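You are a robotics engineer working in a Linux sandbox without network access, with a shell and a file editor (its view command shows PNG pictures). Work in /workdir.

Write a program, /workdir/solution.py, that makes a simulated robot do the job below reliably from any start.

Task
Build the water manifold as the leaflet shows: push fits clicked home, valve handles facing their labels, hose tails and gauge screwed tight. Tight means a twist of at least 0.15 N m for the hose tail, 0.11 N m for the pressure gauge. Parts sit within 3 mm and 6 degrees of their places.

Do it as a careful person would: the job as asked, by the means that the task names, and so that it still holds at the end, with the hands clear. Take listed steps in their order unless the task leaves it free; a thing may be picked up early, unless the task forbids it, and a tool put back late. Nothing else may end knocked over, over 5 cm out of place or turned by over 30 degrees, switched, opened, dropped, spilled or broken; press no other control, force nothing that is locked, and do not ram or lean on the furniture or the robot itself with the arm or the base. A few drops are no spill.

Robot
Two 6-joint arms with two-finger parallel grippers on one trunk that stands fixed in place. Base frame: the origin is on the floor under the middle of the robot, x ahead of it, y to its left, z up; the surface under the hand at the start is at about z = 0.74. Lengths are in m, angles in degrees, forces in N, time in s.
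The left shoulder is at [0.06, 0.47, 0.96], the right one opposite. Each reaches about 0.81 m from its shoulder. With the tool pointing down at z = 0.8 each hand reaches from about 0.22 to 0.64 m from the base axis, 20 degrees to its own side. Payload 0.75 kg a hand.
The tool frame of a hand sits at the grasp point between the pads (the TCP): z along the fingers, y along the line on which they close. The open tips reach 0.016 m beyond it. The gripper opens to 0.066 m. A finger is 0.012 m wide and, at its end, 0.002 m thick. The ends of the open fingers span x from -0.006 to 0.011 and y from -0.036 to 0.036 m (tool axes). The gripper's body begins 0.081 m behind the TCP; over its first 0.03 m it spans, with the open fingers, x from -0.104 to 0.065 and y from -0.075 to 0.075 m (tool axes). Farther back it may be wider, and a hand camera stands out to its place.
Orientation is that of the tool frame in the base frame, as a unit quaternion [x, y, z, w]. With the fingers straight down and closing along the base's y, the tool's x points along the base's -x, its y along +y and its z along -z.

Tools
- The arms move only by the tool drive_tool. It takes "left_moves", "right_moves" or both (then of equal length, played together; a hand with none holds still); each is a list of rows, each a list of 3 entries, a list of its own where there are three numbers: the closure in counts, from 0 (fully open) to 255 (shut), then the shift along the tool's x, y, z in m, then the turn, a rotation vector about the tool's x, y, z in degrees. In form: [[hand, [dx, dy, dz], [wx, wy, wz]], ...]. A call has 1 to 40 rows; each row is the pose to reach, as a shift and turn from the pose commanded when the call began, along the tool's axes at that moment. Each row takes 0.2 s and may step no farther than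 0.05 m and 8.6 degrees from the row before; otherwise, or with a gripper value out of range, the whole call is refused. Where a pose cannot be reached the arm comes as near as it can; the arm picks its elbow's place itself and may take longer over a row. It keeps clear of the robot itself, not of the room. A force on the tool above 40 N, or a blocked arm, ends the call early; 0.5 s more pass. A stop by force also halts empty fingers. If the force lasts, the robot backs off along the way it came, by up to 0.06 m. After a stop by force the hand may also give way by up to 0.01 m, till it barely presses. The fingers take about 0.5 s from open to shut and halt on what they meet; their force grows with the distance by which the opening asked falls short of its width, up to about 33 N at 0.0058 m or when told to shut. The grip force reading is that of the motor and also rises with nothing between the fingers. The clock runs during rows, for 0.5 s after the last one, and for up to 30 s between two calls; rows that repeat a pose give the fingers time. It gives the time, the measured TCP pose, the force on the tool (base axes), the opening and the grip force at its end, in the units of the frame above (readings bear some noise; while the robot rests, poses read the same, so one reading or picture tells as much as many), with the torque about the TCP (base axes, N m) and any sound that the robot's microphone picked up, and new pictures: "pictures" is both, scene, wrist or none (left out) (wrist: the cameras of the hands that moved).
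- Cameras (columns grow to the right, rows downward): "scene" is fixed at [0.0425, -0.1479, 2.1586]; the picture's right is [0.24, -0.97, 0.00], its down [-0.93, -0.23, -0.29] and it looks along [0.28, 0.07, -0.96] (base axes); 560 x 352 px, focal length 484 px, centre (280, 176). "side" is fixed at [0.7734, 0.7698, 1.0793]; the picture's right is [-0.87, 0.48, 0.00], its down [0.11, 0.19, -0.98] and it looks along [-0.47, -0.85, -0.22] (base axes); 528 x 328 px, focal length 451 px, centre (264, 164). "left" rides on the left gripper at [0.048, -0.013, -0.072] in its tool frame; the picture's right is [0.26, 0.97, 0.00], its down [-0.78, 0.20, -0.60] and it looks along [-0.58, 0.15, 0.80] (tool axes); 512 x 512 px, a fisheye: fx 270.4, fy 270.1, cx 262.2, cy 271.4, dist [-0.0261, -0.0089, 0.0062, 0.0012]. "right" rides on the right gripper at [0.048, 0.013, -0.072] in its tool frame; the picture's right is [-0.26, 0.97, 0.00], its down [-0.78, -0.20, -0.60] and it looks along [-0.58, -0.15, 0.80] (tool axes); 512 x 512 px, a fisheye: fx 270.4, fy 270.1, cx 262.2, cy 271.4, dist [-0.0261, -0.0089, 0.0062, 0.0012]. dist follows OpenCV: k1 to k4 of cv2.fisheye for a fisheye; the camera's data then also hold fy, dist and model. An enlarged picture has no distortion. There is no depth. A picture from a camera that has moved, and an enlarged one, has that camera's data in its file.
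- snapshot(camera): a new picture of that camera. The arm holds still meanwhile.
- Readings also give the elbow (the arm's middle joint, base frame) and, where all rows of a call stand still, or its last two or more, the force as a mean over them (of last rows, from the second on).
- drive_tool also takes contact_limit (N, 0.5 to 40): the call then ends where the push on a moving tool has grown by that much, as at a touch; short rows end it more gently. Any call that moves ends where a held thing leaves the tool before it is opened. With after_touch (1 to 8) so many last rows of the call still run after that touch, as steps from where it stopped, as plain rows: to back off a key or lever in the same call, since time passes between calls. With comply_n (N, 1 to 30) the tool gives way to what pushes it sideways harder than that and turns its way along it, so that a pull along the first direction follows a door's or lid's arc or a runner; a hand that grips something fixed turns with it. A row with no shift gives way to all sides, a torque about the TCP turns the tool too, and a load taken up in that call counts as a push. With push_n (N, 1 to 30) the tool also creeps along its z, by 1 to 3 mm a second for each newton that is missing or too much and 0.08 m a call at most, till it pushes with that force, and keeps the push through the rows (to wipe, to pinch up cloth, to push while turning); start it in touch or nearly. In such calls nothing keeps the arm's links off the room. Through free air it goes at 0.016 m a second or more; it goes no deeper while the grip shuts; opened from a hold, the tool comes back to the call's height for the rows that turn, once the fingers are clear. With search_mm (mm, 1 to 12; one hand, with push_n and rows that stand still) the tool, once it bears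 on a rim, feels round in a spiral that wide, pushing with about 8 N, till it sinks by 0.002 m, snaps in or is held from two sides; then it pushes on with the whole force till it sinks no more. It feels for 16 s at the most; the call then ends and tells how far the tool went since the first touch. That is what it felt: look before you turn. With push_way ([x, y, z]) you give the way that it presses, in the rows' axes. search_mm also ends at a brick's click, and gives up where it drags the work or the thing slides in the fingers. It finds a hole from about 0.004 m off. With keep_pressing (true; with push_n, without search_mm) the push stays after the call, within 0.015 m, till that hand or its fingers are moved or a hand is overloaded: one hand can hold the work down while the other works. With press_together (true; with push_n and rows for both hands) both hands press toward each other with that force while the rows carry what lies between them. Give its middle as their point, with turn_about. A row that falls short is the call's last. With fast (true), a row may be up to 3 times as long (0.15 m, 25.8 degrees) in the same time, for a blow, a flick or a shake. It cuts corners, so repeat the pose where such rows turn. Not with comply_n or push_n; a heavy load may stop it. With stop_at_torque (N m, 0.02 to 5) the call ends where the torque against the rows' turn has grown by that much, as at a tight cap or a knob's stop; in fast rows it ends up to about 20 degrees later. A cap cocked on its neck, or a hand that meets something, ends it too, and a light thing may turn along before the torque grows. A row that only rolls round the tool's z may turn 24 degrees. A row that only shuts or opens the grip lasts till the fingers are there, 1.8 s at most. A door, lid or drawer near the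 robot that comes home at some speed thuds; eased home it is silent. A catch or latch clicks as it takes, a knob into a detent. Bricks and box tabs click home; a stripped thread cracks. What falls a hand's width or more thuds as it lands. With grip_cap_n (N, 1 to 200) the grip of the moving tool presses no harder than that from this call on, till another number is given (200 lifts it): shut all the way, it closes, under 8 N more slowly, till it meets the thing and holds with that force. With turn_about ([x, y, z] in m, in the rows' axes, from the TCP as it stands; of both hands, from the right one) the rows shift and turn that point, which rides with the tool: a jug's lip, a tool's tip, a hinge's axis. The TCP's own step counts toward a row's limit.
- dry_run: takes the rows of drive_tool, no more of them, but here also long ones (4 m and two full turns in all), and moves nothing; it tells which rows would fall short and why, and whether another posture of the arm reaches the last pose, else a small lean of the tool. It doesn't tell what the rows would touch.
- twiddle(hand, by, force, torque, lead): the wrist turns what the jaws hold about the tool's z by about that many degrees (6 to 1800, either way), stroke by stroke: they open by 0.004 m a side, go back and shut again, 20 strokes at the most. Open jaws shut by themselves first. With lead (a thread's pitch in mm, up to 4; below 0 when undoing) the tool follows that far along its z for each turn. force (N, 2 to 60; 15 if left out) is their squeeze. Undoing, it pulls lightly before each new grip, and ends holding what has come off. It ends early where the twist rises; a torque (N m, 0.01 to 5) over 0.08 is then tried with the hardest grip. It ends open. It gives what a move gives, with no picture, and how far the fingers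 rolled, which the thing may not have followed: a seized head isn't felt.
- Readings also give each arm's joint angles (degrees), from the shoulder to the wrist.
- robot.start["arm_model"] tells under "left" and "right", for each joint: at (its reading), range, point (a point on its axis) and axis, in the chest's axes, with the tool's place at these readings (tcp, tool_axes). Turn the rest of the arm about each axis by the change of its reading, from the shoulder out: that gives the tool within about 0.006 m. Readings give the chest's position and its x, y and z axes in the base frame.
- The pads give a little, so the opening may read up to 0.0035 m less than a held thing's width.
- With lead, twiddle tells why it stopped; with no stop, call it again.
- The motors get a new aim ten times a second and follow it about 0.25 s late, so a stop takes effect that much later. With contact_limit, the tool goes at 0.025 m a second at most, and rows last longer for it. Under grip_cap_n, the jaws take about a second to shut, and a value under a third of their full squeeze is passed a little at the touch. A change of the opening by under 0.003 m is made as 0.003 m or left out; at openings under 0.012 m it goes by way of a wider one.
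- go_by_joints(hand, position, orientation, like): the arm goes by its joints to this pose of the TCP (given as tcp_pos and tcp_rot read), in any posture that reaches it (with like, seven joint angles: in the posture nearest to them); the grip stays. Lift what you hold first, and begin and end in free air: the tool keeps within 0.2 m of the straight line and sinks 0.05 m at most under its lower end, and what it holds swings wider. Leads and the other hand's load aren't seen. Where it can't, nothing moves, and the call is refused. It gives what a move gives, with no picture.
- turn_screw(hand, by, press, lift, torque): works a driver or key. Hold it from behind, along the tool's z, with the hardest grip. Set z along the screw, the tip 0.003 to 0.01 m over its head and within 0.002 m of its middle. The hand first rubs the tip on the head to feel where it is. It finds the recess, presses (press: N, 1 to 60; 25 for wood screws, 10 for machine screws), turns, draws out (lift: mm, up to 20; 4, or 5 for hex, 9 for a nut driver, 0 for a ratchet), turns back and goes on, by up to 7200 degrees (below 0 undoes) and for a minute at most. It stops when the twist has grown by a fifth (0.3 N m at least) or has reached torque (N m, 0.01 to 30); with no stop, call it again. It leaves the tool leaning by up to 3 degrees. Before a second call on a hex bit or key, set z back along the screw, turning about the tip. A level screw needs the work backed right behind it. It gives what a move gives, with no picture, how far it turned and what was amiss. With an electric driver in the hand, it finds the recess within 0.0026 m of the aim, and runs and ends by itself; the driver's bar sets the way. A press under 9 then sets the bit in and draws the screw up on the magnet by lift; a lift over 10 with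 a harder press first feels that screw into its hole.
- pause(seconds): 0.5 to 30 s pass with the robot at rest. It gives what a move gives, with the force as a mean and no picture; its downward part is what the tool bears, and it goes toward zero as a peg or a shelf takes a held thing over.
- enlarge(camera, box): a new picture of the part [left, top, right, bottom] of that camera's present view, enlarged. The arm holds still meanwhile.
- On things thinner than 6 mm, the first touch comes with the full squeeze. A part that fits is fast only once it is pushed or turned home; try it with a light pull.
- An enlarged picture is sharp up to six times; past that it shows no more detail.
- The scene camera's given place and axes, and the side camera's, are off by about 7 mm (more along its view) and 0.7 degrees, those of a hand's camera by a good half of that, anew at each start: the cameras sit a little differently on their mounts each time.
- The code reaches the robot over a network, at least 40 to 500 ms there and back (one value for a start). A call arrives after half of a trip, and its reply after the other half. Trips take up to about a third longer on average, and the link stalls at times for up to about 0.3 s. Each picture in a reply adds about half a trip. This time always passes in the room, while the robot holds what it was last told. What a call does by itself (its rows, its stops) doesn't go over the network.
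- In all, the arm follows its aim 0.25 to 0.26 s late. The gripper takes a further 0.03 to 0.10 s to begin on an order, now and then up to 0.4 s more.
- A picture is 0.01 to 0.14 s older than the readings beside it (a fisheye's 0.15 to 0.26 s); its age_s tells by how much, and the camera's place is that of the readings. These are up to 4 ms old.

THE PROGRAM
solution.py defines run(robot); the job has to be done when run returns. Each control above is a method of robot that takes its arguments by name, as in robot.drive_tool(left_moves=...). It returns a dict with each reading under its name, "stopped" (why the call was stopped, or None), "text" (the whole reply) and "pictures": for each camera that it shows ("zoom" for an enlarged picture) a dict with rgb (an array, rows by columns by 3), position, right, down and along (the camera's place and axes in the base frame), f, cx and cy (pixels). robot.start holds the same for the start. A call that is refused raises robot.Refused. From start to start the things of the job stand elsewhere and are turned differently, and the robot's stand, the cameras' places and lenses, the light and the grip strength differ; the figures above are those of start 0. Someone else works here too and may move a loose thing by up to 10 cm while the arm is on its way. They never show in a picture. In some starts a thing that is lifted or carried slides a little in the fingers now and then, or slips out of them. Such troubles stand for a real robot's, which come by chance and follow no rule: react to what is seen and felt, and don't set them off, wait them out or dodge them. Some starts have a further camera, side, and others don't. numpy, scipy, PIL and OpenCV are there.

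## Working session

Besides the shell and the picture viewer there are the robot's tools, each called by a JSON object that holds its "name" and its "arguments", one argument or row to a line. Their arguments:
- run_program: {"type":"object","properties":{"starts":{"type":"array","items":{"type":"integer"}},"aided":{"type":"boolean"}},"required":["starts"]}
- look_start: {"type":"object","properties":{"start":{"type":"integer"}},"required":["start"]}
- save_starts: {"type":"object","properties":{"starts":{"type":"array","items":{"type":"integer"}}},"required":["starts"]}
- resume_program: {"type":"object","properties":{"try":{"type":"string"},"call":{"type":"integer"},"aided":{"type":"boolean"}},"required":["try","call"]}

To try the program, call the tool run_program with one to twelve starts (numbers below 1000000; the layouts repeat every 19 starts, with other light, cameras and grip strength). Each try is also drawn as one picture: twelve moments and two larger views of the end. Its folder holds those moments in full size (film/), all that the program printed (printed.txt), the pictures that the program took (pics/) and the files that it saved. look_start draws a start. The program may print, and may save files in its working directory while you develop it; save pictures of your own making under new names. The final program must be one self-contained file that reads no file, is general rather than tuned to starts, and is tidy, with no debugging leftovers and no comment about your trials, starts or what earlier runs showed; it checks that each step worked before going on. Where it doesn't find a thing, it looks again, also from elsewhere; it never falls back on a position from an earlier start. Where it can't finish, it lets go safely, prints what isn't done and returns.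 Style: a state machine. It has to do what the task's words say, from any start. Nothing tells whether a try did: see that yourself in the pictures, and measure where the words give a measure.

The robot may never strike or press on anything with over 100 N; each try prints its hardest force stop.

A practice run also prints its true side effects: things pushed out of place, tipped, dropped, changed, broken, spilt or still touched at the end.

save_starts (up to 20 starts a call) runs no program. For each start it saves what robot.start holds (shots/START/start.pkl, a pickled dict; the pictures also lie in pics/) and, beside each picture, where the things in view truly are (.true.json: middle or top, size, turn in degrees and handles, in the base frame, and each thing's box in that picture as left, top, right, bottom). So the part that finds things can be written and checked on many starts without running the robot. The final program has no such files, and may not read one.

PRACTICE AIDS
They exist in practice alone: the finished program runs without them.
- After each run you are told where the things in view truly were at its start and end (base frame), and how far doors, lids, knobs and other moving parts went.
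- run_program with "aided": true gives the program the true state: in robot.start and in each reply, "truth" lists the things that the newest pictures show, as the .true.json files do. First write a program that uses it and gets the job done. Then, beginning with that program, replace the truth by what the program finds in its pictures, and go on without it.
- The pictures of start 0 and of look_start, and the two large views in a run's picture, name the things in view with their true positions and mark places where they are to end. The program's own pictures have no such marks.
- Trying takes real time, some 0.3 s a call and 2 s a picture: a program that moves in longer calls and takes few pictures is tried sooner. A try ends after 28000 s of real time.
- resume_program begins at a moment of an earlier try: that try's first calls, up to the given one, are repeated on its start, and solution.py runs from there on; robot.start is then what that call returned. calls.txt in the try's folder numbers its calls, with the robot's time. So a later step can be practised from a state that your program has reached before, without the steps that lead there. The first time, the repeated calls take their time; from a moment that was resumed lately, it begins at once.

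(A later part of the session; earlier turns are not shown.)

```bash
cd /workdir && cat src/60_survey.py && cat src/30_models.py
```

```text
# ------------------------------------------------------------------- the view from overhead
TABLE_HEIGHT = 0.74
WORK_AREA = (-0.24, 0.26), (-0.52, 0.52)
DETAIL = 0.8 * MM       # the size of a pixel on the table, in the stitched picture


def find_board(view):
    """The board's pose in the frame of a fixed camera, or None."""
    fits = []
    for y, x in itertools.product((0, 0.06, -0.06, 0.12, -0.12, 0.18, -0.18), (0.49, 0.43, 0.55)):
        guess = inv(view.stated) @ shift(x, y, TABLE_HEIGHT)
        doubt = spread([25, 25, 6], [0.7, 0.7, 6])
        fits.append(align([view], BOARD, guess, doubt, [(TABLE, guess)]))
        if fits[-1].share > 0.75:
            break
    best = max(fits, key=lambda fit: fit.share)
    return best.T if best.share > 0.5 else None


def level_board(view, seen):
    """The board's pose in the base frame, from its pose in a fixed camera's frame."""
    T = view.stated @ seen
    return shift(T[0, 3], T[1, 3], TABLE_HEIGHT) @ rz(heading(T[:3, 0]))


def stitched_view(robot, camera, view, seen, area=WORK_AREA):
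    """A sharp view of an area of the board, put together from enlarged pictures."""
    scale = np.clip(norm(seen[:3, 3]) / view.f / DETAIL, 1.5, 5)
    grid = np.array(list(itertools.product(*(np.linspace(*r, 30) for r in area), (0.02,))))
    uv = view.project(apply(seen, grid))
    uv = uv[view.shows(uv, 0)]
    if not len(uv):
        return None
    low, high = np.maximum(uv.min(0) - 4, 0).astype(int), np.minimum(uv.max(0) + 5, view.size).astype(int)
    size = tuple(((high - low) * scale).astype(int))
    focal, centre = view.focal * scale, (view.centre - low) * scale
    canvas = np.zeros(size[::-1] + (3,), np.uint8)

    def paste(tile, border):
        k = focal / tile.focal
        move = np.c_[np.diag(k), centre - 0.5 - (tile.centre - 0.5) * k]
        cv2.warpAffine(tile.rgb, move, size, canvas, cv2.INTER_LINEAR, border)

    paste(view, cv2.BORDER_REPLICATE)
    counts = np.ceil((high - low) * scale / view.size - 0.15).clip(1).astype(int)
    step = (high - low) / counts
    for cell in itertools.product(*map(range, counts)):
        middle = low + step * (np.array(cell) + 0.5)
        if (np.abs(uv - middle) < step / 2).all(1).sum() > 2:
            half = view.size * ((step + 4) / view.size).max() / 2
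            corner = np.clip(middle - half, 0, view.size - 2 * half)
            reply = robot.enlarge(camera=camera, box=np.r_[corner, corner + 2 * half].round().astype(int).tolist())
            paste(View(reply['pictures']['zoom']), cv2.BORDER_TRANSPARENT)
    right, down, along, position = view.stated[:3].T
    return View(dict(rgb=canvas, f=focal[0], fy=focal[1], cx=centre[0], cy=centre[1],
                     right=right, down=down, along=along, position=position))


# ------------------------------------------------------------------------- finding loose parts
MARGINS = (-1.5 * MM, 2 * MM, -4.5 * MM)      # a part close to a step may rest beside it or on its edge


def distinct(kind, poses):
    """Those of the poses that differ from the ones before them."""
    kept = []
    for T in poses:
        if all(norm(apply(T, kind.corners) - apply(other, kind.corners), axis=1).max() > 3 * MM for other in kept):
            kept.append(T)
    return kept


def rest_doubt(kind, T, mm):
    """How a resting part may differ from its pose: mostly by a shift and a turn on the ground."""
    doubt = spread([mm, mm, 1], [3, 3, 8], inv(T) @ shift(*apply(T, kind.middle)))
    return doubt + spread(0, [0, 0, 6 * (not kind.is_round)])


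def likelihood(looks, material):
    """The logarithm of how likely pixels are to show a material: lit, in shadow or in glare."""
    *rgb, hue, brightness = list(COLOURS.values())[material]
    best, seldom = np.float32(1), 1.7 if material in (MAT['table'], MAT['board']) else 1
    for light, glare, rarity in ((1, 0, 0), (0.7, 0, 0.7), (0.45, 0, 1.4), (0.28, 0, 2), (1, 50, 1.4), (1, 100, 2)):
        widths = np.array([hue / (1 + glare / 70) + 0.05 * (1 - light)] * 2 + [brightness], np.float32)
        d = (looks - features(np.minimum(np.multiply(rgb, light) + glare, 255))) / widths
        cost = 0.5 * np.einsum('...k,...k', d, d) + np.float32(np.log(widths.prod()) + rarity * seldom)
        best = np.maximum(best, -cost)
    return best


class Evidence:
    """For each cell of a view and each material: does it show that rather than the known bodies (-1 to 1)?

    The camera's tint is taken from the board; where little of that shows, an earlier one is used."""

    def __init__(self, view, seen, bodies, tint=None):
        self.view, self.seen, self.bodies = view, seen, bodies
        self.step = max(1, int(2.2 * MM * view.f / abs(inv(seen)[2, 3])))
        rows, columns = np.mgrid[:view.size[1]:self.step, :view.size[0]:self.step]
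        uv = np.stack([columns, rows], -1) + 0.5
        self.rays = view.rays(uv)
        depth, behind, _ = cast(bodies, self.rays.reshape(-1, 3))
        behind = behind.reshape(rows.shape)
        looks = view.smooth(0.8)[1][rows, columns]
        self.open = view.shows(uv, 2 * self.step) & ~np.isin(behind, [MAT[m] for m in ('unknown', 'finger')])
        plain = self.open & (behind == MAT['board'])
        ample = plain.sum() > 0.15 * self.open.sum()
        self.tint = np.median((looks - LOOKS[behind])[plain if ample else self.open], 0) if ample or tint is None else tint
        looks = looks - self.tint
        self.points = apply(inv(seen), self.rays * np.minimum(depth, 9).reshape(rows.shape + (1,)))
        likely = np.array([likelihood(looks, material) for material in MAT.values()])
        known = np.ones(rows.shape, np.float32)
        for material in np.unique(behind):
            near = cv2.dilate((behind == material).astype(np.uint8), np.ones((3, 3), np.uint8))
            known = np.maximum(known, near * likely[material])
        bright = view.smooth(0.8)[1][..., 2]
        rough = cv2.GaussianBlur(np.hypot(*np.gradient(bright)), (0, 0), self.step)[rows, columns]
        even = cv2.erode((behind == MAT['table']).astype(np.uint8), np.ones((5, 5), np.uint8))
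        known += even * np.clip(2 - rough * self.step / 0.011, -4, 2)
        rival = np.maximum(likely.max(0) - likely - 1, 0)
        gain = np.minimum(np.tanh((likely - known) / 2), 1 - np.tanh(rival / 5))
        self.gain = np.where(self.open, gain - 0.15, -0.15).astype(np.float32)

    def cells(self, points, materials):
        """Where the evidence for these materials at these points of the board lies in the flat table."""
        _, height, width = self.gain.shape
        column, row = np.moveaxis(self.view.project(apply(self.seen, points)) / self.step + 0.25, -1, 0).astype(int)
        return (materials * height + row.clip(0, height - 1)) * width + column.clip(0, width - 1)

    def explain(self, solids, T):
        """Takes what a body hides out of the evidence."""
        hidden = np.isfinite(cast([(solids, self.seen @ T)], self.rays.reshape(-1, 3))[0]).reshape(self.open.shape)
        self.gain[:, hidden] = np.minimum(self.gain[:, hidden], -0.15)
        self.open = self.open & ~hidden
        self.bodies = self.bodies + [(solids, self.seen @ T)]

    def leaflet(self):
        """The leaflet's pose, from where paper gives way to table."""
        (_, side), across = np.array(LEAFLET[1]) * MM, np.linspace(-1, 1, 30)
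        face = [(0, y * side, z) for y in 0.97 * across for z in (0.004, 0.01)]
        face += [(0, s * (side - d), z) for s in (-1, 1) for d in (0.005, 0.015) for z in np.linspace(0.01, 0.1, 8)]
        around = [(0, y * side, z) for y in 0.97 * across for z in (-0.006, -0.012)]
        around += [(0, s * (side + d), z) for s in (-1, 1) for d in (0.005, 0.015) for z in np.linspace(0.01, 0.1, 8)]
        signs = np.repeat([1, -1], len(face))
        best = np.array([0.2, 0, 0])
        for reach, n in (((0.08, 0.24, 18), 21), ((0.012, 0.03, 3), 9)):
            trials = best + np.array(list(itertools.product(*(np.linspace(-r, r, n) for r in reach))))
            poses = shift(trials[:, 0], trials[:, 1]) @ rz(trials[:, 2]) @ ry(LEAFLET_LEAN)
            points = np.einsum('nij,kj->nki', poses[:, :3, :3], face + around) + poses[:, None, :3, 3]
            score = self.gain.flat[self.cells(points, MAT['paper'])] @ signs
            best, T = trials[score.argmax()], poses[score.argmax()]
        return T

    def seeds(self, kind):
        """Points around which the materials of a kind show."""
        pixels = kind.size * self.view.f / abs(inv(self.seen)[2, 3]) / self.step
        blobs, presence = {}, 0
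        for rest in kind.rests:
            _, materials, weights = kind.template(self.seen @ rest)
            shares, product = np.bincount(materials, weights) / weights.sum(), 1
            for material in np.flatnonzero(shares > 0.05):
                if material not in blobs:
                    near, around = (cv2.GaussianBlur(self.gain[material].clip(0) ** 2, (0, 0), k * pixels)
                                    for k in (0.4, 1.2))
                    blobs[material] = (near - around).clip(0) + 0.003
                product = product * blobs[material] ** shares[material]
            presence = np.maximum(presence, product * (1 - 5 * kind.rarity(rest)))
        for (low, high), values in zip(WORK_AREA, np.moveaxis(self.points, -1, 0)):
            presence *= (values > low - 0.05) & (values < high + 0.05)
        seeds = []
        while len(seeds) < 8 + 2 * kind.count and presence.max() > 0.01:
            row, column = np.unravel_index(presence.argmax(), presence.shape)
            seeds.append(self.points[row, column])
            cv2.circle(presence, (int(column), int(row)), int(pixels), 0, -1)
        return seeds

    def level(self, point, height):
        """The point at that height on the line of sight through a point."""
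        eye = inv(self.seen)[:3, 3]
        return eye + (point - eye) * (height - eye[2]) / (point[2] - eye[2])

    def score(self, kind, T):
        points, materials, weights = kind.template(self.seen @ T)
        return self.gain.flat[self.cells(apply(T, points), materials)] @ weights

    def cover(self, kind, T):
        return self.score(kind, T) / kind.template(self.seen @ T)[2].sum()

    def hides(self, kind, T):
        """The share of a part that lies behind the known bodies or outside the picture."""
        points = apply(self.seen @ T, kind.template(self.seen @ T)[0])
        behind = cast(self.bodies, unit(points))[0] < norm(points, axis=1) - 4 * MM
        return np.mean(behind | ~self.view.shows(self.view.project(points)))

    def scan(self, kind, seed):
        """For each way to rest, the best pose of a part near a seed, by falling score."""
        grid = np.mgrid[-6:7, -6:7].reshape(2, -1).T * max(kind.size / 12, 2 * MM)
        offsets, options = np.c_[grid, 0 * grid[:, 0]], []
        for rest in kind.rests:
            middle = self.level(seed, seed[2].clip(0, PLATE_TOP * MM) + apply(rest, kind.middle)[2])
            moves = self.cells(middle + offsets, 0) - self.cells(middle, 0)
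            scores = []
            for yaw in AZIMUTHS[:1 if kind.is_round and abs(rest[2, 2]) > 0.99 else None]:
                T = shift(*middle) @ rz(yaw) @ pose(rest[:3, :3], (0, 0, 0)) @ shift(*-kind.middle)
                points, materials, weights = kind.template(self.seen @ T)
                found = self.gain.take(self.cells(apply(T, points), materials) + moves[:, None], mode='clip') @ weights
                scores.append((found.max(), shift(*offsets[found.argmax()]) @ T))
            options += sorted(scores, key=lambda option: -option[0])[:1]
        return sorted(options, key=lambda option: -option[0])

    def lay(self, kind, T, margin):
        """The pose at rest that looks like T from this camera."""
        middle = apply(T, kind.middle)
        for _ in range(3):
            rest = at_rest(kind, T, margin)
            T = shift(*self.level(middle, apply(rest, kind.middle)[2]) - apply(T, kind.middle)) @ T
        return at_rest(kind, T, margin)

    def judge(self, kind, guesses, mm):
        """Fits guesses, each a list of variants, to the edges; gives the likely poses and the best share of edges."""
        fits = []
        for variants in guesses:
            for k, T in enumerate(distinct(kind, variants)):
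                fit = align([self.view], kind.solids, self.seen @ T, rest_doubt(kind, T, mm), self.bodies)
                T = tidy(kind, inv(self.seen) @ fit.T)
                fits.append((fit.share + self.cover(kind, T) - 0.02 * k - kind.rarity(T), T, fit.share))
        fits.sort(key=lambda fit: -fit[0])
        self.table = [(round(w, 2), round(s, 2)) for w, _, s in fits]  #dev
        return distinct(kind, [T for worth, T, _ in fits if worth > fits[0][0] - 0.25])[:5], fits[0][2]

    def measure(self, kind, options):
        """Judges the best poses of a scan."""
        guesses = [T for score, T in options if score >= options[0][0] - 0.3 * abs(options[0][0])][:3]
        guesses += [kind.reversed(T) for T in guesses if kind.family == 'riser']
        return self.judge(kind, [[self.lay(kind, T, margin) for margin in MARGINS] for T in guesses], 2)

    def parts(self, wanted):
        """Finds loose parts of the wanted kinds (one entry for each part), the most evident first."""
        wanted, found = list(wanted), []
        queue = [(np.inf, kind, seed, None) for kind in dict.fromkeys(wanted) for seed in self.seeds(kind)]
        while queue:
            queue.sort(key=lambda entry: entry[0])
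            _, kind, seed, measured = queue.pop()
            if kind not in wanted:
                continue
            if measured is None:
                options = self.scan(kind, seed)
                worth, T = options[0]
                if self.cover(kind, T) < 0.12:
                    continue
                if not queue or worth >= queue[-1][0]:
                    measured = self.measure(kind, options)
            if measured is not None:
                (T, *_), share = measured
                worth, cover = self.score(kind, T) * share ** 2, self.cover(kind, T)
                if cover < 0.12 or share < 0.5:
                    continue
                if not queue or worth >= queue[-1][0]:
                    log('  found', kind.name, round(worth), round(share, 2), round(cover, 2), (apply(T, kind.middle) * 1000).round())  #dev
                    wanted.remove(kind)
                    found.append(Part(kind, *measured[0]))
                    self.explain(kind.solids, T)
                    continue
            queue.append((worth, kind, seed, measured))
        return found
# ------------------------------------------------------------------- the board and the parts
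BOARD_TOP, STRIP_TOP, PLATE_TOP, PIPE_AXIS, SOCKET_TOP = 12, 24, 26, 47.5, 80     # mm
SOCKET_X, SOCKET_Y = 12, (127.5, 42.5, -42.5, -127.5)
STRIPS = ((15, 250, 95, ((-70, 13.5), (0, 13.5), (70, 13.5))),      # x, y, half length, holes
          (15, -250, 95, ((-70, 8.5), (0, 8.5), (70, 8.5))),
          (-15, -320, 65, ((-40, 13.5), (40, 7))))
PIPE_FRAME = shift(SOCKET_X * MM, 0, PIPE_AXIS * MM) @ rx(-90)


def sleeve(z0, z1, r, material, frame, edge=0):
    corners = ((z0, 0), (z0, r - edge), (z0 + edge, r), (z1 - edge, r), (z1, r - edge), (z1, 0))
    return Revolved([c + (material,) for c in dict.fromkeys(corners)], frame)


def socket_solid(y):
    profile = [(-24, 16.65, 'pvc'), (-1.2, 16.65, 'pvc'), (0, 15.5, 'pvc'), (0, 13.8, 'pvc'), (-1.1, 12.7, 'pvc'),
               (-18, 12.7, 'bore'), (-18, 0, 'bore')]
    return Revolved(profile, shift(SOCKET_X * MM, y * MM, SOCKET_TOP * MM))


def board_solids():
    solids = [cuboid((-55, 55), (-190, 190), (BOARD_TOP, PLATE_TOP), 'wood'),
              cuboid((-185, 145), (-400, 400), (0, BOARD_TOP), 'board'),
              Revolved([(-167.5, 15.2, 'pvc'), (166, 15.2, 'pvc')], PIPE_FRAME),
              sleeve(166, 186, 18.6, 'blue', PIPE_FRAME, 1.5), sleeve(-185.5, -167.5, 18.6, 'pvc', PIPE_FRAME, 1.5),
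              sleeve(78, 92, 16.4, 'steel', PIPE_FRAME), sleeve(-92, -78, 16.4, 'steel', PIPE_FRAME)]
    for y, label in zip(SOCKET_Y, ('red', 'blue', 'yellow', 'white')):
        solids += [cuboid((-48, -28), (y - 35, y + 35), (PLATE_TOP, PLATE_TOP + 0.2), label),
                   sleeve(y - 28.2, y + 28.2, 16.7, 'pvc', PIPE_FRAME), socket_solid(y)]
    for x, y, half, holes in STRIPS:
        solids.append(cuboid((x - half, x + half), (y - 20, y + 20), (BOARD_TOP, STRIP_TOP), 'wood'))
        solids += [Revolved([(STRIP_TOP + 0.05, r, 'hole'), (STRIP_TOP + 0.05, 0, 'hole')],
                            shift((x + along) * MM, y * MM)) for along, r in holes]
    return solids


BOARD = board_solids()
TABLE = [cuboid((-225, 580), (-620, 615), (-30, 0), 'table')]
CLEATS = [((x * x0, x * x1), (y * y0, y * y1), (0, 22)) for x in (-1, 1) for y in (-1, 1)
          for x0, x1, y0, y1 in ((55, 66, 160, 201), (25, 55, 190, 201))]
TRIM = [cuboid(*cleat, 'cleat') for cleat in CLEATS]
TRIM += [cuboid((-20, 44), (y - 7, y + 7), (PLATE_TOP, PLATE_TOP + 1), 'white') for y in (-85, 85)]
LEAFLET = (0, 2), (-212, 212), (0, 302)     # about the middle of its foot, before it leans back
LEAFLET_LEAN = 30
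SUPPORTS = [box((-225, 580), (-620, 615), (-60, 0)), box((-185, 145), (-400, 400), (-60, BOARD_TOP)),
            box((-55, 55), (-190, 190), (0, PLATE_TOP))]
SUPPORTS += [box((x - half, x + half), (y - 20, y + 20), (0, STRIP_TOP)) for x, y, half, _ in STRIPS]
SUPPORTS += [box((x * 25, x * 67), (y * 160, y * 202), (0, 21)) for x in (-1, 1) for y in (-1, 1)]
FIXTURES = SUPPORTS + [drum(-186, 186, 18).moved(PIPE_FRAME), box((-600, 900), (640, 900), (-60, 900))]
FIXTURES += [drum(PIPE_AXIS, SOCKET_TOP, 16.6).moved(shift(SOCKET_X * MM, y * MM)) for y in SOCKET_Y]


DIRECTIONS = np.array([rz(137.5 * k)[:3, :3] @ (np.sqrt(1 - z * z), 0, z)
                       for k, z in enumerate(np.linspace(-1, 1, 150))])      # spread evenly over a sphere


def ground(xy, margin):
    """The height of what parts may rest on, with its raised areas grown by the margin."""
    height = np.max([(np.abs(xy - b.frame[:2, 3]) < b.half[:2] + margin).all(-1) * (b.frame[2, 3] + b.half[2])
                     for b in SUPPORTS], 0)
    for x, y, _, holes in STRIPS:
        for along, r in holes:
            height[norm(xy - np.array([x + along, y]) * MM, axis=-1) < r * MM - margin] = BOARD_TOP * MM
    return height


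class Kind:
    """A kind of part. Its frame has z along its axis, pointing up once it is fitted, and its origin
    at its lower end. Sizes are given in mm.

    hull: (z0, z1, r) of the drums that contain it. stations: (z, r, cost) of the places to grip it.
    lying: (tilt, roll) of the ways it rests on its side. seat: how deep it goes into or over the
    part below it. squeeze: the force to hold it with.
    """

    def __init__(self, name, family, solids, hull, stations, lying, seat, squeeze=200, handle=(), backs=(0, 4, 8, 11)):
        self.name, self.family, self.solids, self.squeeze = name, family, solids, squeeze
        self.length, self.seat = hull[-1][1] * MM, seat * MM
        self.radius = max(r for _, _, r in hull) * MM
        self.stations, self.backs = np.array(stations) * [MM, MM, 1], np.array(backs) * MM
        self.blocks = [drum(*d) for d in hull] + [box(*b) for b in handle]
        self.is_round = not handle
        self.middle = np.array([0, 0, self.length / 2])
        self.size = np.hypot(self.length / 2, self.radius) + 0.005 * bool(handle)
        ring = rad(np.arange(0, 360, 15))
        rims = [(r * np.cos(a), r * np.sin(a), z) for z0, z1, r in hull
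                for z in np.linspace(z0, z1, 2 + int((z1 - z0) / 8)) for a in ring]
        self.corners = np.array(rims + [c for b in handle for c in itertools.product(*b)]) * MM
        self.upright = self.resting(shift())
        self.lying = [self.resting(ry(tilt) @ rz(roll)) for tilt, roll in lying]
        self.rests = [self.upright, self.resting(ry(180))] + self.lying
        self.rests += [self.resting(ry(90) @ rz(roll)) for roll in (-75, -38, 0, 38, 75) if handle]
        self.count = 3 if family in ('washer', 'tail') else 1
        self.templates = {}

    def resting(self, T):
        """The part, turned by T, on the plane z = 0 with its middle over the origin."""
        x, y, _ = apply(T, self.middle)
        return shift(-x, -y, -apply(T, self.corners)[:, 2].min()) @ T

    def reversed(self, T):
        return T @ shift(z=self.length) @ ry(180)

    def rarity(self, T):
        """A small count against the ways in which a part seldom rests."""
        propped = not self.is_round and T[2, 0] < -0.1
        return 0.1 * (propped or T[2, 2] < (0.9 if self.family in ('washer', 'gauge') else -0.9))

    def template(self, T):
        """The points of the surface that show in a camera that sees the part at T: places, materials, weights."""
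        k = (DIRECTIONS @ (inv(T)[:3, 3] - self.middle)).argmax()
        if k not in self.templates:
            far, step = 1.0, self.size / 13
            u, v = np.mgrid[-13:14, -13:14].reshape(2, -1) * step
            way = DIRECTIONS[k]
            eye = shift(*self.middle) @ rz(heading(way)) @ ry(180 + deg(np.arccos(way[2]))) @ shift(z=-far)
            rays = unit(np.c_[u, v, 0 * u + far])
            depth, mat, _ = cast([(self.solids, inv(eye))], rays)
            i = np.flatnonzero(mat)
            telling = np.isin(mat[i], [MAT[m] for m in ('red', 'blue', 'yellow')]) & (self.family != 'adaptor')
            self.templates[k] = apply(eye, rays[i] * depth[i, None]), mat[i], (1 + telling) * (step / MM) ** 2
        return self.templates[k]


def riser_kind(colour, n):
    profile = [(15, 0, 'bore'), (15, 10.1, 'bore'), (0, 10.1, 'bore'), (0, 11.45, 'pvc'), (0.9, 12.35, 'pvc'),
               (n - 33.2, 12.35, 'pvc'), (n - 20.9, 12.35, colour), (n - 0.9, 12.35, 'pvc'), (n, 11.45, 'pvc'),
               (n, 10.1, 'pvc'), (n - 15, 10.1, 'bore'), (n - 15, 0, 'bore')]
    stations = [(z, 12.5, abs(z - 0.5 * n - 8) / 60) for z in np.arange(n - 11, 10, -11)]
    return Kind(colour + ' riser', 'riser', [Revolved(profile)], [(0, n, 12.5)], stations, [(90, 0)], 18)


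def valve_kind(colour):
    profile = [(18, 0, 'bore'), (18, 12.7, 'bore'), (1.1, 12.7, 'bore'), (0, 13.8, 'pvc'), (0, 15.5, 'pvc'),
               (1.2, 16.65, 'pvc'), (18.3, 16.65, 'pvc'), (22.1, 19.45, 'pvc'), (44.2, 19.45, 'pvc'), (50.9, 12.9, 'pvc'),
               (62.3, 12.9, 'pvc'), (63.1, 12.1, 'pvc'), (63.1, 9, 'pvc'), (48, 9, 'bore'), (48, 0, 'bore')]
    handle = (-35.6, -27.9), (-4.8, 4.8), (12.8, 55.2)
    solids = [Revolved(profile), cuboid(*handle, colour),
              Revolved([(17, 7.8, colour), (27.9, 7.8, colour)], shift(z=34 * MM) @ ry(-90))]
    return Kind(colour + ' valve', 'valve', solids, [(0, 20, 16.7), (20, 45.5, 19.5), (45.5, 49, 16.5), (49, 63, 13)],
                [(33, 19.5, 0), (58, 12.9, 0.8), (61, 12.9, 1.4), (9, 16.7, 0.8), (4, 16.7, 1.3)], [(90, 116), (90, -116)], 18,
                handle=[handle, ((-28, -18), (-7.5, 7.5), (26.5, 41.5))])


RISERS = [riser_kind('red', 55), riser_kind('blue', 72), riser_kind('yellow', 90)]
VALVES = [valve_kind(colour) for colour in ('red', 'blue', 'yellow')]
ADAPTOR = Kind('gauge adaptor', 'adaptor', [Revolved(
    [(0, 0, 'blue'), (0, 11.5, 'blue'), (1, 12.45, 'blue'), (18.5, 12.45, 'blue'), (18.5, 16.65, 'blue'),
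     (43.5, 16.65, 'blue'), (44.3, 15.9, 'blue'), (44.3, 10.4, 'blue'), (44.3, 6.25, 'brass'), (32, 6.25, 'black'),
     (32, 0, 'black')])],
    [(0, 18.5, 12.5), (18.5, 44.3, 16.7)], [(33, 16.7, 0), (27, 16.7, 0.1), (9, 12.5, 1)], [(90, 0)], 18)
WASHER = Kind('strainer washer', 'washer', [Revolved(
    [(0, 0, 'steel'), (0, 5, 'steel'), (2.5, 6.85, 'steel'), (11.2, 6.85, 'steel'), (11.2, 12, 'black'),
     (17.8, 12, 'black'), (17.8, 6.85, 'black'), (11.3, 6.85, 'black'), (11.3, 0, 'mesh')])],
    [(0, 11, 6.9), (11, 17.8, 12)], [(14.5, 12, 0)], [(67, 0)], 11.2, squeeze=3, backs=(9, 11, 12.5))
TAIL = Kind('hose tail', 'tail', [Revolved(
    [(15.2, 0, 'shade'), (15.2, 13.45, 'shade'), (0, 13.45, 'shade'), (0, 16.8, 'grey'), (1.2, 18.2, 'grey'),
     (17.8, 18.2, 'grey'), (19.1, 17.2, 'grey'), (19.1, 6.4, 'grey'), (26.3, 6.4, 'grey'), (26.3, 7.6, 'grey'),
     (33.2, 6.25, 'grey'), (33.2, 7.6, 'grey'), (40.2, 6.25, 'grey'), (40.2, 7.6, 'grey'), (46.9, 6.25, 'grey'),
     (46.9, 4.8, 'grey'), (35, 4.8, 'shade'), (35, 0, 'shade')])],
    [(0, 19, 18.2), (19, 44, 7.6), (44, 47, 6.3)], [(10, 18, 0), (33, 7.5, 0.8)], [(111, 0)], 15.2)
GAUGE = Kind('pressure gauge', 'gauge', [Revolved(
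    [(0, 0, 'brass'), (0, 5, 'brass'), (1, 6, 'brass'), (9.6, 6, 'brass'), (9.6, 8.7, 'brass'), (16, 8.7, 'brass'),
     (16, 19.5, 'black'), (17.5, 21, 'black'), (34.5, 21, 'black'), (36.3, 19.2, 'black'), (36.3, 0, 'white')])],
    [(0, 9.6, 6), (9.6, 16, 9.5), (16, 36.3, 21)], [(27, 21, 0)], [(90, 0), (47, 0)], 8)
KINDS = RISERS + [ADAPTOR] + VALVES + [WASHER, TAIL, GAUGE]


# ---------------------------------------------------------------------------------- the hand
WIDEST = 0.066
FINGER = ((15, (-1.1, 9), 0, 1), (-35, (-18.6, 19), 4.7, 18.2),      # z, x range, inner face, thickness
          (-50, (-24, 29), 6.1, 24), (-81, (-24, 29), 6.1, 24))


def finger_solids(opening, sections=FINGER, grow=1.0):
    y = opening / MM / 2
    return [Convex([(x + np.sign(x - 4) * grow, side * (y + face), z + grow) for z, xs, inner, thick in sections
                    for x in xs for face in (inner - grow, inner + thick + grow)], 'finger') for side in (-1, 1)]


def hand_spheres():
    """Groups of spheres (x, y, z, r, jaw) that cover the hand; those with a jaw ride with that finger."""
    def row(a, b, n):
        return list(np.linspace(a, b, n))
    groups = []
    for s in (-1, 1):
        groups.append([p for x0, x1 in ((-5, -5), (2.5, 3), (10, 11)) for p in
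                       row((x0, s, 15, 1, s), (x1, 5 * s, -4, 4.5, s), 5)])
        groups.append([p for x0, x1 in ((-6, -16), (3, 2), (11, 21)) for p in
                       row((x0, 7.5 * s, -11, 7, s), (x1, 17 * s, -45, 13, s), 4)]
                      + [(x, 18 * s, -66, 16, s) for x in (-11, 13)])
        groups.append([(x, s * y, -94, 21, 0) for x in (-15, 12) for y in (12, 37, 62)])
    groups.append([(54, y, -76, 15, 0) for y in (-13, 13)] + [(36, 0, -84, 14, 0)])
    groups.append([(x, y, z, 21, 0) for x, z in ((-100, -111), (-75, -122)) for y in (-11, 11)]
                  + [(-45, 0, -128, 22, 0)])
    groups.append([(-5, 0, -122, 32, 0), (0, 0, -160, 46, 0), (0, 0, -200, 46, 0)])
    return [np.array(group, float) * [MM, MM, MM, MM, 1] for group in groups]


def finger_faces():
    """Groups of points on the inner faces of the fingers, which come nearest to what they grip."""
    (z0, xs0, inner0, _), (z1, xs1, inner1, _) = FINGER[:2]
    rows = np.linspace((z0, inner0, *xs0), (z1, inner1, *xs1), 12)
    return [np.array([(x * MM, s * inner * MM, z * MM, 0, s) for z, inner, *xs in rows for x in np.linspace(*xs, 4)])
            for s in (-1, 1)]


HAND, FACES = hand_spheres(), finger_faces()


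def tidy(kind, T):
    """The same pose, with a round part turned about its axis so that its y is level."""
    if not kind.is_round:
        return T
    tilt = angle_between(T[:3, 2], [0, 0, 1])
    return shift(*T[:3, 3]) @ rz(heading(T[:3, 2])) @ ry(tilt) @ rz(-heading(T[:3, 2]) * (tilt < 20))


def at_rest(kind, T, margin):
    """The pose in which a part that is let down as at T comes to rest, with its middle over the same point."""
    x, y, _ = apply(T, kind.middle)
    turned = pose(T[:3, :3], (0, 0, 0))
    tilts = np.array([rx(a) @ ry(b) for a in (0, -2, 2) for b in (0, -2, 2)])
    for _ in range(14):
        trials = (tilts @ turned)[:, :3, :3]
        points = np.einsum('nij,kj->nki', trials, kind.corners - kind.middle)
        heights = (ground(points[..., :2] + [x, y], margin) - points[..., 2]).max(1)
        k = (heights + 0.12 * MM * norm(tilts[:, :2, 2], axis=1) / rad(2)).argmin()
        turned = tilts[k] @ turned
        if k == 0:
            break
    return shift(x, y, heights[k]) @ turned @ shift(*-kind.middle)


def upright_to(T, place):
    """The place, turned about its axis to be as near to T as it can."""
    turned = (inv(place) @ T)[:2, :2]
    return place @ rz(deg(np.arctan2(turned[1, 0] - turned[0, 1], turned[0, 0] + turned[1, 1])))
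```

```bash
cd /workdir && cat src/20_fitting.py && cat dev/log.py && cat build.py && cat dev/ed.py && ls . dev tries 2>/dev/null | head -120
```

```text
# ---------------------------------------------------------------- fitting shapes to pictures
def features(rgb):
    """Red and blue against green, and brightness: logarithms, so that light cancels in a contrast."""
    log = np.log(np.asarray(rgb, np.float32) + 12)
    r, g, b = log[..., 0], log[..., 1], log[..., 2]
    return np.stack([r - g, b - g, 0.1 * (r + g + b)], -1)


LOOKS = features([colour[:3] for colour in COLOURS.values()])


def lookup(image, uv):
    flat = (uv.reshape(-1, 2) - 0.5).astype(np.float32)
    rows = np.resize(flat, (len(flat) // 1024 + 1, 1024, 2))
    values = cv2.remap(image, rows, None, cv2.INTER_LINEAR, borderMode=cv2.BORDER_REPLICATE)
    return values.reshape(rows.shape[0] * 1024, -1)[:len(flat)].reshape(uv.shape[:-1] + (-1,))


class View:
    """A picture with its camera's optics."""

    def __init__(self, picture):
        self.rgb = picture['rgb']
        self.size = np.array(self.rgb.shape[1::-1])
        self.f = picture['f']
        self.focal = np.array([self.f, picture.get('fy', self.f)])
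        self.centre = np.array([picture['cx'], picture['cy']])
        self.fisheye = np.array(picture['dist']) if picture.get('model') == 'fisheye' else None
        u, _, v = np.linalg.svd(np.array([picture[k] for k in ('right', 'down', 'along')], float).T)
        self.stated = pose(u @ v, picture['position'])
        self.blurred = {}

    def bend(self, angle):
        k, a = self.fisheye, np.minimum(angle, 1.3) ** 2
        return 1 + a * (k[0] + a * (k[1] + a * (k[2] + a * k[3])))

    def project(self, points):
        if self.fisheye is None:
            return self.centre + self.focal * points[..., :2] / np.maximum(points[..., 2:], 1e-4)
        r = np.maximum(np.hypot(points[..., :1], points[..., 1:2]), 1e-12)
        angle = np.arctan2(r, points[..., 2:])
        return self.centre + self.focal * points[..., :2] * (angle * self.bend(angle) / r)

    def rays(self, uv):
        xy = (uv - self.centre) / self.focal
        if self.fisheye is None:
            return unit(np.concatenate([xy, np.ones_like(xy[..., :1])], -1))
        angle = r = np.maximum(np.hypot(xy[..., :1], xy[..., 1:]), 1e-12)
        for _ in range(4):
            angle = r / self.bend(angle)
        return np.concatenate([xy / r * np.sin(angle), np.cos(angle)], -1)

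    def smooth(self, sigma):
        """The colours and the features of the picture, blurred."""
        if sigma not in self.blurred:
            if sigma > 1.2:
                rgb, look = self.smooth(1.2)
                self.blurred[sigma] = rgb, cv2.GaussianBlur(look, (0, 0), sigma)
            else:
                rgb = cv2.GaussianBlur(self.rgb.astype(np.float32), (0, 0), sigma)
                self.blurred[sigma] = rgb, features(rgb)
        return self.blurred[sigma]

    def shows(self, uv, margin=4):
        u, v = uv[..., 0], uv[..., 1]
        ok = (u > margin) & (v > margin) & (u < self.size[0] - margin) & (v < self.size[1] - margin)
        if self.fisheye is not None:
            ok &= np.hypot(u - self.centre[0], v - self.centre[1]) < 1.06 * self.f - margin
        return ok


class Edges:
    """The edges of a body that a view should show, with the contrast expected across each."""

    def __init__(self, view, solids, T, others, pitch=5.0, most=1000):
        eye = inv(T)[:3, 3]
        lines = [s.outline(eye, pitch * max(norm(s.centre - eye) - 0.4 * s.size, 0.08) / view.f)
                 for s in solids]
        points, tangent = (np.vstack(column) for column in zip(*lines))
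        seen = apply(T, points)
        uv, far = view.project(seen), norm(seen, axis=1)
        bodies = [(solids, T)] + list(others)
        i = np.flatnonzero(view.shows(uv) & (seen[:, 2] > 0.01))
        i = i[np.linspace(0, len(i) - 1, min(len(i), 4 * most)).astype(int)]
        i = i[cast(bodies, seen[i] / far[i, None])[0] > far[i] - 0.6 * MM]
        i = i[np.linspace(0, len(i) - 1, min(len(i), 2 * most)).astype(int)]
        along = view.project(apply(T, points[i] + 1e-4 * tangent[i])) - uv[i]
        across = unit(along[:, ::-1] * [1, -1] + 1e-12)
        beside = cast(bodies, view.rays(np.vstack([uv[i] + 1.5 * across, uv[i] - 1.5 * across])))
        (da, db), (ma, mb), (na, nb) = (np.split(column, 2) for column in beside)
        da, db = np.minimum(da, 9), np.minimum(db, 9)
        keep = (ma != mb) | (np.abs(da - db) > 0.004 + 0.02 * far[i]) | ((na * nb).sum(1) < 0.75)
        keep &= np.abs(np.minimum(da, db) - far[i]) < 0.005 + 8 * far[i] / view.f
        keep &= norm(along, axis=1) > 0.25e-4 * view.f / far[i]
        if np.all(solids[0].mat == MAT['finger']):
            keep &= (points[i, 2] > -0.03) & (np.minimum(ma, mb) == MAT['unknown'])
            ma, mb = (np.where(m == MAT['unknown'], MAT['white'], m) for m in (ma, mb))
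        else:
            keep &= (ma != MAT['finger']) & (mb != MAT['finger'])
        self.view, self.points, self.across = view, points[i][keep], across[keep]
        contrast = LOOKS[ma[keep]] - LOOKS[mb[keep]]
        self.strength = norm(contrast, axis=1)
        self.signed = (np.minimum(ma, mb)[keep] > 0) & (self.strength > 0.07)
        self.way = unit(contrast + 1e-9)

    def place(self, T):
        """The edges' pixels, and how these move with a small motion of the body."""
        steps = np.vstack([np.zeros(3), 1e-5 * np.eye(3)])
        uv = self.view.project(apply(T, self.points[:, None] + steps))
        moves = np.swapaxes(uv[:, 1:] - uv[:, :1], 1, 2) / 1e-5
        return uv[:, 0], np.concatenate([moves, np.cross(self.points[:, None], moves)], 2)

    def match(self, contrast):
        """How well measured contrasts (edges by trials by features) suit the expected ones, 0 to 1."""
        size = np.sqrt(np.einsum('ijk,ijk->ij', contrast, contrast)) + 1e-6
        part = (contrast @ self.way[:, :, None].astype(np.float32))[..., 0]
        signed = np.maximum(part, 0) * (0.3 + 0.7 * (part / size) ** 2)
        scale = np.clip(0.35 * self.strength, 0.04, 0.3)[:, None].astype(np.float32)
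        return np.where(self.signed[:, None], signed / (signed + scale), 0.6 * size / (size + 0.1))

    def candidates(self, T, reach):
        """Up to three edges of the picture across each model edge: offsets in pixels and their worth."""
        uv = self.view.project(apply(T, self.points))
        s = np.arange(-reach - 2, reach + 2.01, 0.5)
        line = uv[:, None] + s[:, None] * self.across[:, None]
        aside = self.across[:, None, ::-1] * [1.3, -1.3]
        colours, looks = (sum(lookup(image, line + k * aside) for k in (-1, 0, 1)) / 3
                          for image in self.view.smooth(0.8))
        worth = self.match(looks[:, 6:] - looks[:, :-6])[:, 1:-1]
        slope = norm(colours[:, 2:] - colours[:, :-2], axis=2)[:, 2:-2]
        before, here, after = slope[:, :-2], slope[:, 1:-1], slope[:, 2:]
        worth = worth * ((here >= before) & (here > after)) * here / (here + 1.5)
        offset = s[4:-4] + 0.25 * (after - before) / np.maximum(2 * here - before - after, 1e-6)
        best = np.argsort(-worth, axis=1)[:, :3]
        return uv, np.take_along_axis(offset, best, 1), np.take_along_axis(worth, best, 1)


class Fit:
    """A body's pose in the camera's frame, its covariance, and the share of its edges that were found."""

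    def __init__(self, T, cov, share, count):
        self.T, self.cov, self.share, self.count = T, cov, share, count


def search(views, solids, T, cov, others=(), rounds=6, trials=300):
    """Coarse alignment: draws poses from the prior and narrows in on those that suit the pictures."""
    random = np.random.default_rng(1)
    sets = [e for e in (Edges(v, solids, T, others, 8, 130) for v in views) if len(e.points) > 4]
    if not sets:
        return T
    placed = [e.place(T) for e in sets]
    prior = np.linalg.inv(cov)
    mean, wide = np.zeros(6), cov
    for k in range(rounds):
        d = mean + random.standard_normal((trials * (3 if k == 0 else 1), 6)) @ np.linalg.cholesky(wide).T
        d[0] = mean
        score, total = 0, 0
        for e, (uv, J) in zip(sets, placed):
            blur = np.sqrt(((J @ wide) * J).sum() / len(J) / 2)
            sigma = min((1.2, 2.0, 3.0, 4.5), key=lambda s: abs(s - 0.3 * blur))
            look, across = e.view.smooth(sigma)[1], (1.4 * sigma * e.across[:, None]).astype(np.float32)
            at = (uv[:, None] + (J @ d.T).transpose(0, 2, 1)).astype(np.float32)
            contrast = lookup(look, at + across) - lookup(look, at - across)
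            score = score + (e.match(contrast) * e.view.shows(at)).sum(0)
            total += len(uv)
        score = score / total - 0.002 * ((d @ prior) * d).sum(1)
        elite = d[np.argsort(-score)[:trials // 15]]
        mean = elite[:6].mean(0)
        wide = 0.7 * np.cov(elite.T) + 0.15 * wide
    return T @ twist(elite[0])


def refine(views, solids, T, cov, others=(), start=None, reaches=(7, 3), pitch=5.0):
    """Fine alignment on the pictures' edges, with the prior (T, cov)."""
    prior, now = np.linalg.inv(cov), T if start is None else start
    info, found, count = prior, 0, 0
    for reach in reaches:
        sets = [e for e in (Edges(v, solids, now, others, pitch) for v in views) if len(e.points) > 4]
        if not sets:
            break
        seen = [e.candidates(now, reach) for e in sets]
        for sigma in np.geomspace(0.6 * reach, max(0.7, 0.15 * reach), 5):
            info, pull, found, count = prior.copy(), -prior @ untwist(inv(T) @ now), 0, 0
            for e, (origin, offset, worth) in zip(sets, seen):
                uv, J = e.place(now)
                miss = offset - ((uv - origin) * e.across).sum(1)[:, None]
                weight = worth * np.exp(-0.25 * (miss / sigma) ** 2)
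                i = np.arange(len(uv)), weight.argmax(1)
                miss, weight, J = miss[i], weight[i], np.einsum('ni,nik->nk', e.across, J)
                info += J.T @ (J * weight[:, None]) * 0.3
                pull += J.T @ (weight * miss) * 0.3
                votes = np.where(e.signed, 1, 0.4)
                found += np.minimum(weight / np.where(e.signed, 0.3, 0.15), 1) @ votes
                count += votes.sum()
            now = now @ twist(np.linalg.solve(info, pull))
    return Fit(now, np.linalg.inv(info), found / max(count, 1), count)


def align(views, solids, T, cov, others=()):
    return refine(views, solids, T, cov, others, search(views, solids, T, cov, others))


import sys,pickle,time,traceback
sys.path.insert(0,'/workdir/dev')
LOG=open('log.txt','w'); CLOCK=[0.0]; CALLS=[]; DEV={}
def log(*a): print(f'{CLOCK[0]:6.1f}',*a,file=LOG,flush=True)
def show(T):
    d=untwist(T); return f'{(d[:3]*1000).round(1)} {deg(d[3:]).round(1)}'
np.set_printoptions(suppress=True,linewidth=200,precision=3,legacy="1.25")
_take=Arm.take
def take(arm,reply):
    r=_take(arm,reply); CLOCK[0]=reply.get('t',CLOCK[0])
    if reply.get('stopped') and 'torque grew' not in reply['stopped']: log('STOP',reply['stopped'])
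    for line in reply.get('text','').splitlines():
        if line.startswith('heard') or not line.startswith(('t:','left_','right_','chest','truth','stopped')) and line.strip() and 'joints allow' not in line: log('  TEXT',line[:200])
    CALLS.append((CLOCK[0],arm.side,getattr(arm,'command',None),arm.q,arm.force,arm.torque,arm.opening))
    return r
Arm.take=take
def state(arm,H,goal,t):
    T=arm.tool()@H.in_hand; log('   ',t,show(inv(shift(*goal[:3,3]))@T@inv(goal)@shift(*goal[:3,3])),'F',arm.force.round(1),'T',arm.torque.round(2))
def tell(arm,part,what=''):
    tr=arm.reply.get('truth') or []
    for x in tr:
        if x['name']=='manifold pipe': DEV['B']=shift(x['centre'][0],x['centre'][1],0.74)@rz(wrap(2*(x['yaw']+90))/2)
    if not tr or 'B' not in DEV: return
    for x in tr:
        c=apply(inv(DEV['B']),x['centre'])
        if 'manifold' not in x['name'] and norm((c-part.middle)*[1,1,0.3])<0.02: what+=f" | {x['name'].split()[-1]} {(c*1000).round()} y{x['yaw']+90:.0f} t{x.get('tilt')}"
    log('  truth',what,'mine',(part.middle*1000).round())
FITS=[]
def note_fit(H,arm,view,part,T,T2,share):
    if share<0.55 and len(FITS)<24:
        import truth
        seen=inv(arm.camera()); o=H.around(arm,part)+[(H.fixed(part),seen)]
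        FITS.append(truth.label(truth.draw(view,[(part.solids,seen@T,(255,0,0)),(part.solids,seen@T2,(0,255,0))],o,gamma=0.6),f'{CLOCK[0]:.0f} {part.kind.name} {share:.2f}'))
def dump_world(plan,name,**more):
    pickle.dump(dict(parts=[(p.kind.name,p.T,p.state) for p in plan.parts],leaflet=[(b.frame,b.half) for b in plan.leaflet],arms=[(a.side,a.q,a.board,a.offsets,a.opening,a.mount) for a in plan.arms],**more),open(f'{name}{CLOCK[0]:.0f}.pkl','wb'))
_path=Planner.path
def path_(plan,arm,goal,load=()):
    t=time.process_time()
    try: r=_path(plan,arm,goal,load)
    except Trouble: dump_world(plan,'path',side=arm.side,goal=goal,load=load); raise
    if load or len(r)>2: log('    path',len(r),'top',arm.tool(r)[:,2,3].max().round(2),round(time.process_time()-t,1))
    return r
Planner.path=path_
_recover=Builder.recover
def recover(b): dump_world(b.plan,'trouble',in_hand=b.hands.in_hand); return _recover(b)
Builder.recover=recover
class Counted:
    """counts the calls, so that a checkpoint knows where to resume"""
    def __init__(self,robot): self._r=robot; self.start=robot.start; self.Refused=robot.Refused; self.n=0
    def __getattr__(self,name):
        f=getattr(self._r,name)
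        def g(**k): r=f(**k); self.n+=1; return r
        return g
_choose=Builder.choose
def choose(b):
    done=sum(s.done for s in b.slots)
    if done!=DEV.get('done') and all(a.mount is not None for a in b.arms):
        DEV['done']=done; P=b.plan.parts
        st=dict(parts=[(p.kind.name,p.T,p.state,p.others) for p in P],slots=[(P.index(s.part) if s.part else None,s.done,s.turned) for s in b.slots],
            arms=[{k:v for k,v in vars(a).items() if k not in('robot','reply')} for a in b.arms],leaflet=[(x.frame,x.half) for x in b.plan.leaflet],sightings=b.sightings,
            start={k:v for k,v in b.robot.start.items()},B=DEV.get('B'),n=b.robot.n)
        st['start']['pictures']={k:{} for k in st['start']['pictures']}
        pickle.dump(st,open(f'ck{done}.pkl','wb')); log('CHECKPOINT',done,'call',b.robot.n)
    return _choose(b)
Builder.choose=choose
def resumed(robot,path):
    st=pickle.load(open(path,'rb')); now=robot.pause(seconds=0.5); robot.start=dict(st['start']); robot.n+=st['n']; b=Builder(robot); own={k.name:k for k in KINDS}
    for n,T,state,others in st['parts']: p=Part(own[n],T,*others); p.state=state; b.plan.parts.append(p)
    for s,(i,done,turned) in zip(b.slots,st['slots']): s.part,s.done,s.turned=None if i is None else b.plan.parts[i],done,turned
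    for a,v in zip(b.arms,st['arms']): vars(a).update(v); a.take(now)
    b.plan.leaflet=[Block(f,h) for f,h in st['leaflet']]; b.sightings=st['sightings']; b.start=b.choose; b.vetted=set(b.loose())
    if st['B'] is not None: DEV['B']=st['B']
    return b
def run(robot):
    import truth,os
    t0=time.process_time(); w0=time.time(); robot=Counted(robot)
    for x in robot.start.get('truth') or []:
        if x['name']=='manifold pipe': DEV['B']=shift(x['centre'][0],x['centre'][1],0.74)
    try: (resumed(robot,open('/workdir/dev/RESUME').read().strip()) if robot.start.get('t',1)>1 else Builder(robot)).run()
    except Exception: log(traceback.format_exc()); print(traceback.format_exc()[-600:])
    log('cpu',round(time.process_time()-t0),'wall',round(time.time()-w0))
    pickle.dump(CALLS,open('calls.pkl','wb'))
    if FITS: truth.sheet(FITS,4,'fits.png',0.6)
"""build.py [extra.py ...]: joins src/*.py into dev/sol.py; with extras (or 'final') also into solution.py. 'final' drops the lines marked #dev"""
import glob,sys
s='\n\n\n'.join(open(f).read().strip('\n') for f in sorted(glob.glob('/workdir/src/[0-9]*.py')))+'\n'
open('/workdir/dev/sol.py','w').write(s+'\ndef log(*a): pass\n')
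if sys.argv[1:]==['final']:
    open('/workdir/solution.py','w').write(''.join(l for l in s.splitlines(True) if not l.rstrip().endswith('#dev')))
elif sys.argv[1:]:
    open('/workdir/solution.py','w').write(s+''.join('\n\n'+open(f).read() for f in sys.argv[1:]))
def sub(path,old,new,count=1):
    path='/workdir/src/'+path if '/' not in path else path
    s=open(path).read(); assert s.count(old)>=1,(path,old); open(path,'w').write(s.replace(old,new,count))
def between(path,a,b,new):
    path='/workdir/src/'+path if '/' not in path else path
    s=open(path).read(); i=s.index(a); j=s.index(b,i) if b else len(s); open(path,'w').write(s[:i]+new+s[j:])
G,SH,F,M,A,P,S,H,B='00_geometry.py 10_shapes.py 20_fitting.py 30_models.py 40_arm.py 50_planning.py 60_survey.py 70_hands.py 80_builder.py'.split()
.:
build.py
dev
pics
runs
shots
solution.py
src
start0

dev:
__pycache__
base.py
bundle.py
cal13.pkl
cases.py
close.pkl
data.py
dbg.py
ed.py
fit.py
labels.pkl
lg.sh
log.py
looks.pkl
mv.py
pick.py
pm.py
shapes.py
sol.py
t1.py
t10.py
t11.py
t12.py
t13.py
t14.py
t15.py
t16.py
t17.py
t18.py
t19.py
t2.py
t20.py
t21.py
t22.py
t23.py
t24.py
t25.py
t26.py
t27.py
t28.py
t29.py
t3.py
t30.py
t31.py
t32.py
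t33.py
t34.py
t35.py
t36.py
t37.py
t38.py
t39.py
t4.py
t40.py
t5.py
t6.py
t7.py
t8.py
t9.py
thr.py
truth.py
views
wm.py
world.py
worlds.pkl
x1.py
x2.py
x3.py
x4.py
x5.py
x6.py
x7.py
```

```bash
cd /workdir; ls runs | tail -30; cat dev/thr.py; cat dev/lg.sh
```

```text
018_start8
019_start2
019_start3
019_start5
019_start6
019_start9
020_start2
020_start21
020_start9
021_start2
021_start40
022_start2002
022_start2005
022_start2006
022_start2007
022_start2009
022_start2010
022_start2013
023_start11
023_start2
023_start3
023_start5
023_start7
023_start9
024_start0
024_start2
024_start4
024_start5
024_start6
024_start8
"""thr.py RUN...: the relative turn of each tail on its valve, stroke by stroke (last ones)"""
import sys,re
for run in sys.argv[1:]:
    L=open(f'/workdir/runs/{run}/log.txt').read().splitlines(); rel=None; last=''; shown=0
    for l in L:
        if '## fit hose' in l or '## fit pres' in l: rel=None; shown=0; print(run,l.strip())
        if 'turned' in l and ' of ' in l: last=re.sub(r'\s+',' ',l); last=re.sub(r' \[.*','',last)
        if 'TROUBLE' in l and rel is not None and shown<9: print('     ',l.strip()[:90])
        t=re.search(r'(?:tail|gauge) \[([^\]]*)\] y(-?\d+) t(\d+)',l); v=re.search(r'(?:valve|adaptor) \[[^\]]*\] y(-?\d+)',l)
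        if 'truth' in l and t and v and float(t[1].split()[2])>100:
            d=int(v[1])-int(t[2]); tot=re.search(r'total (-?\d+)',l)
            if rel is None: rel=0; prev=d; print('      start z',t[1].split()[2],'valve',v[1],'tail',t[2]); continue
            rel+=(d-prev+100)%360-100; prev=d
            if tot and rel>1040 and shown<9: shown+=1; print('     ',last,'| count',tot[1],'rel',rel,'valve',v[1],'t',t[3])
#!/bin/bash
# lg.sh run from to [pattern]: a run's log between two times
awk -v a=$2 -v b=$3 '$1>=a && $1<=b' /workdir/runs/$1/log.txt | grep -v "joints allow" | grep -E "${4:-.}" | sed -E 's/np.float64\(([^)]*)\)/\1/g; s/\| pipe \[[^]]*46.\] y-90.0 t0//; s/ +/ /g; s/\[ /[/g; s/\. / /g; s/\.\]/]/g' | cut -c1-${5:-170}
```

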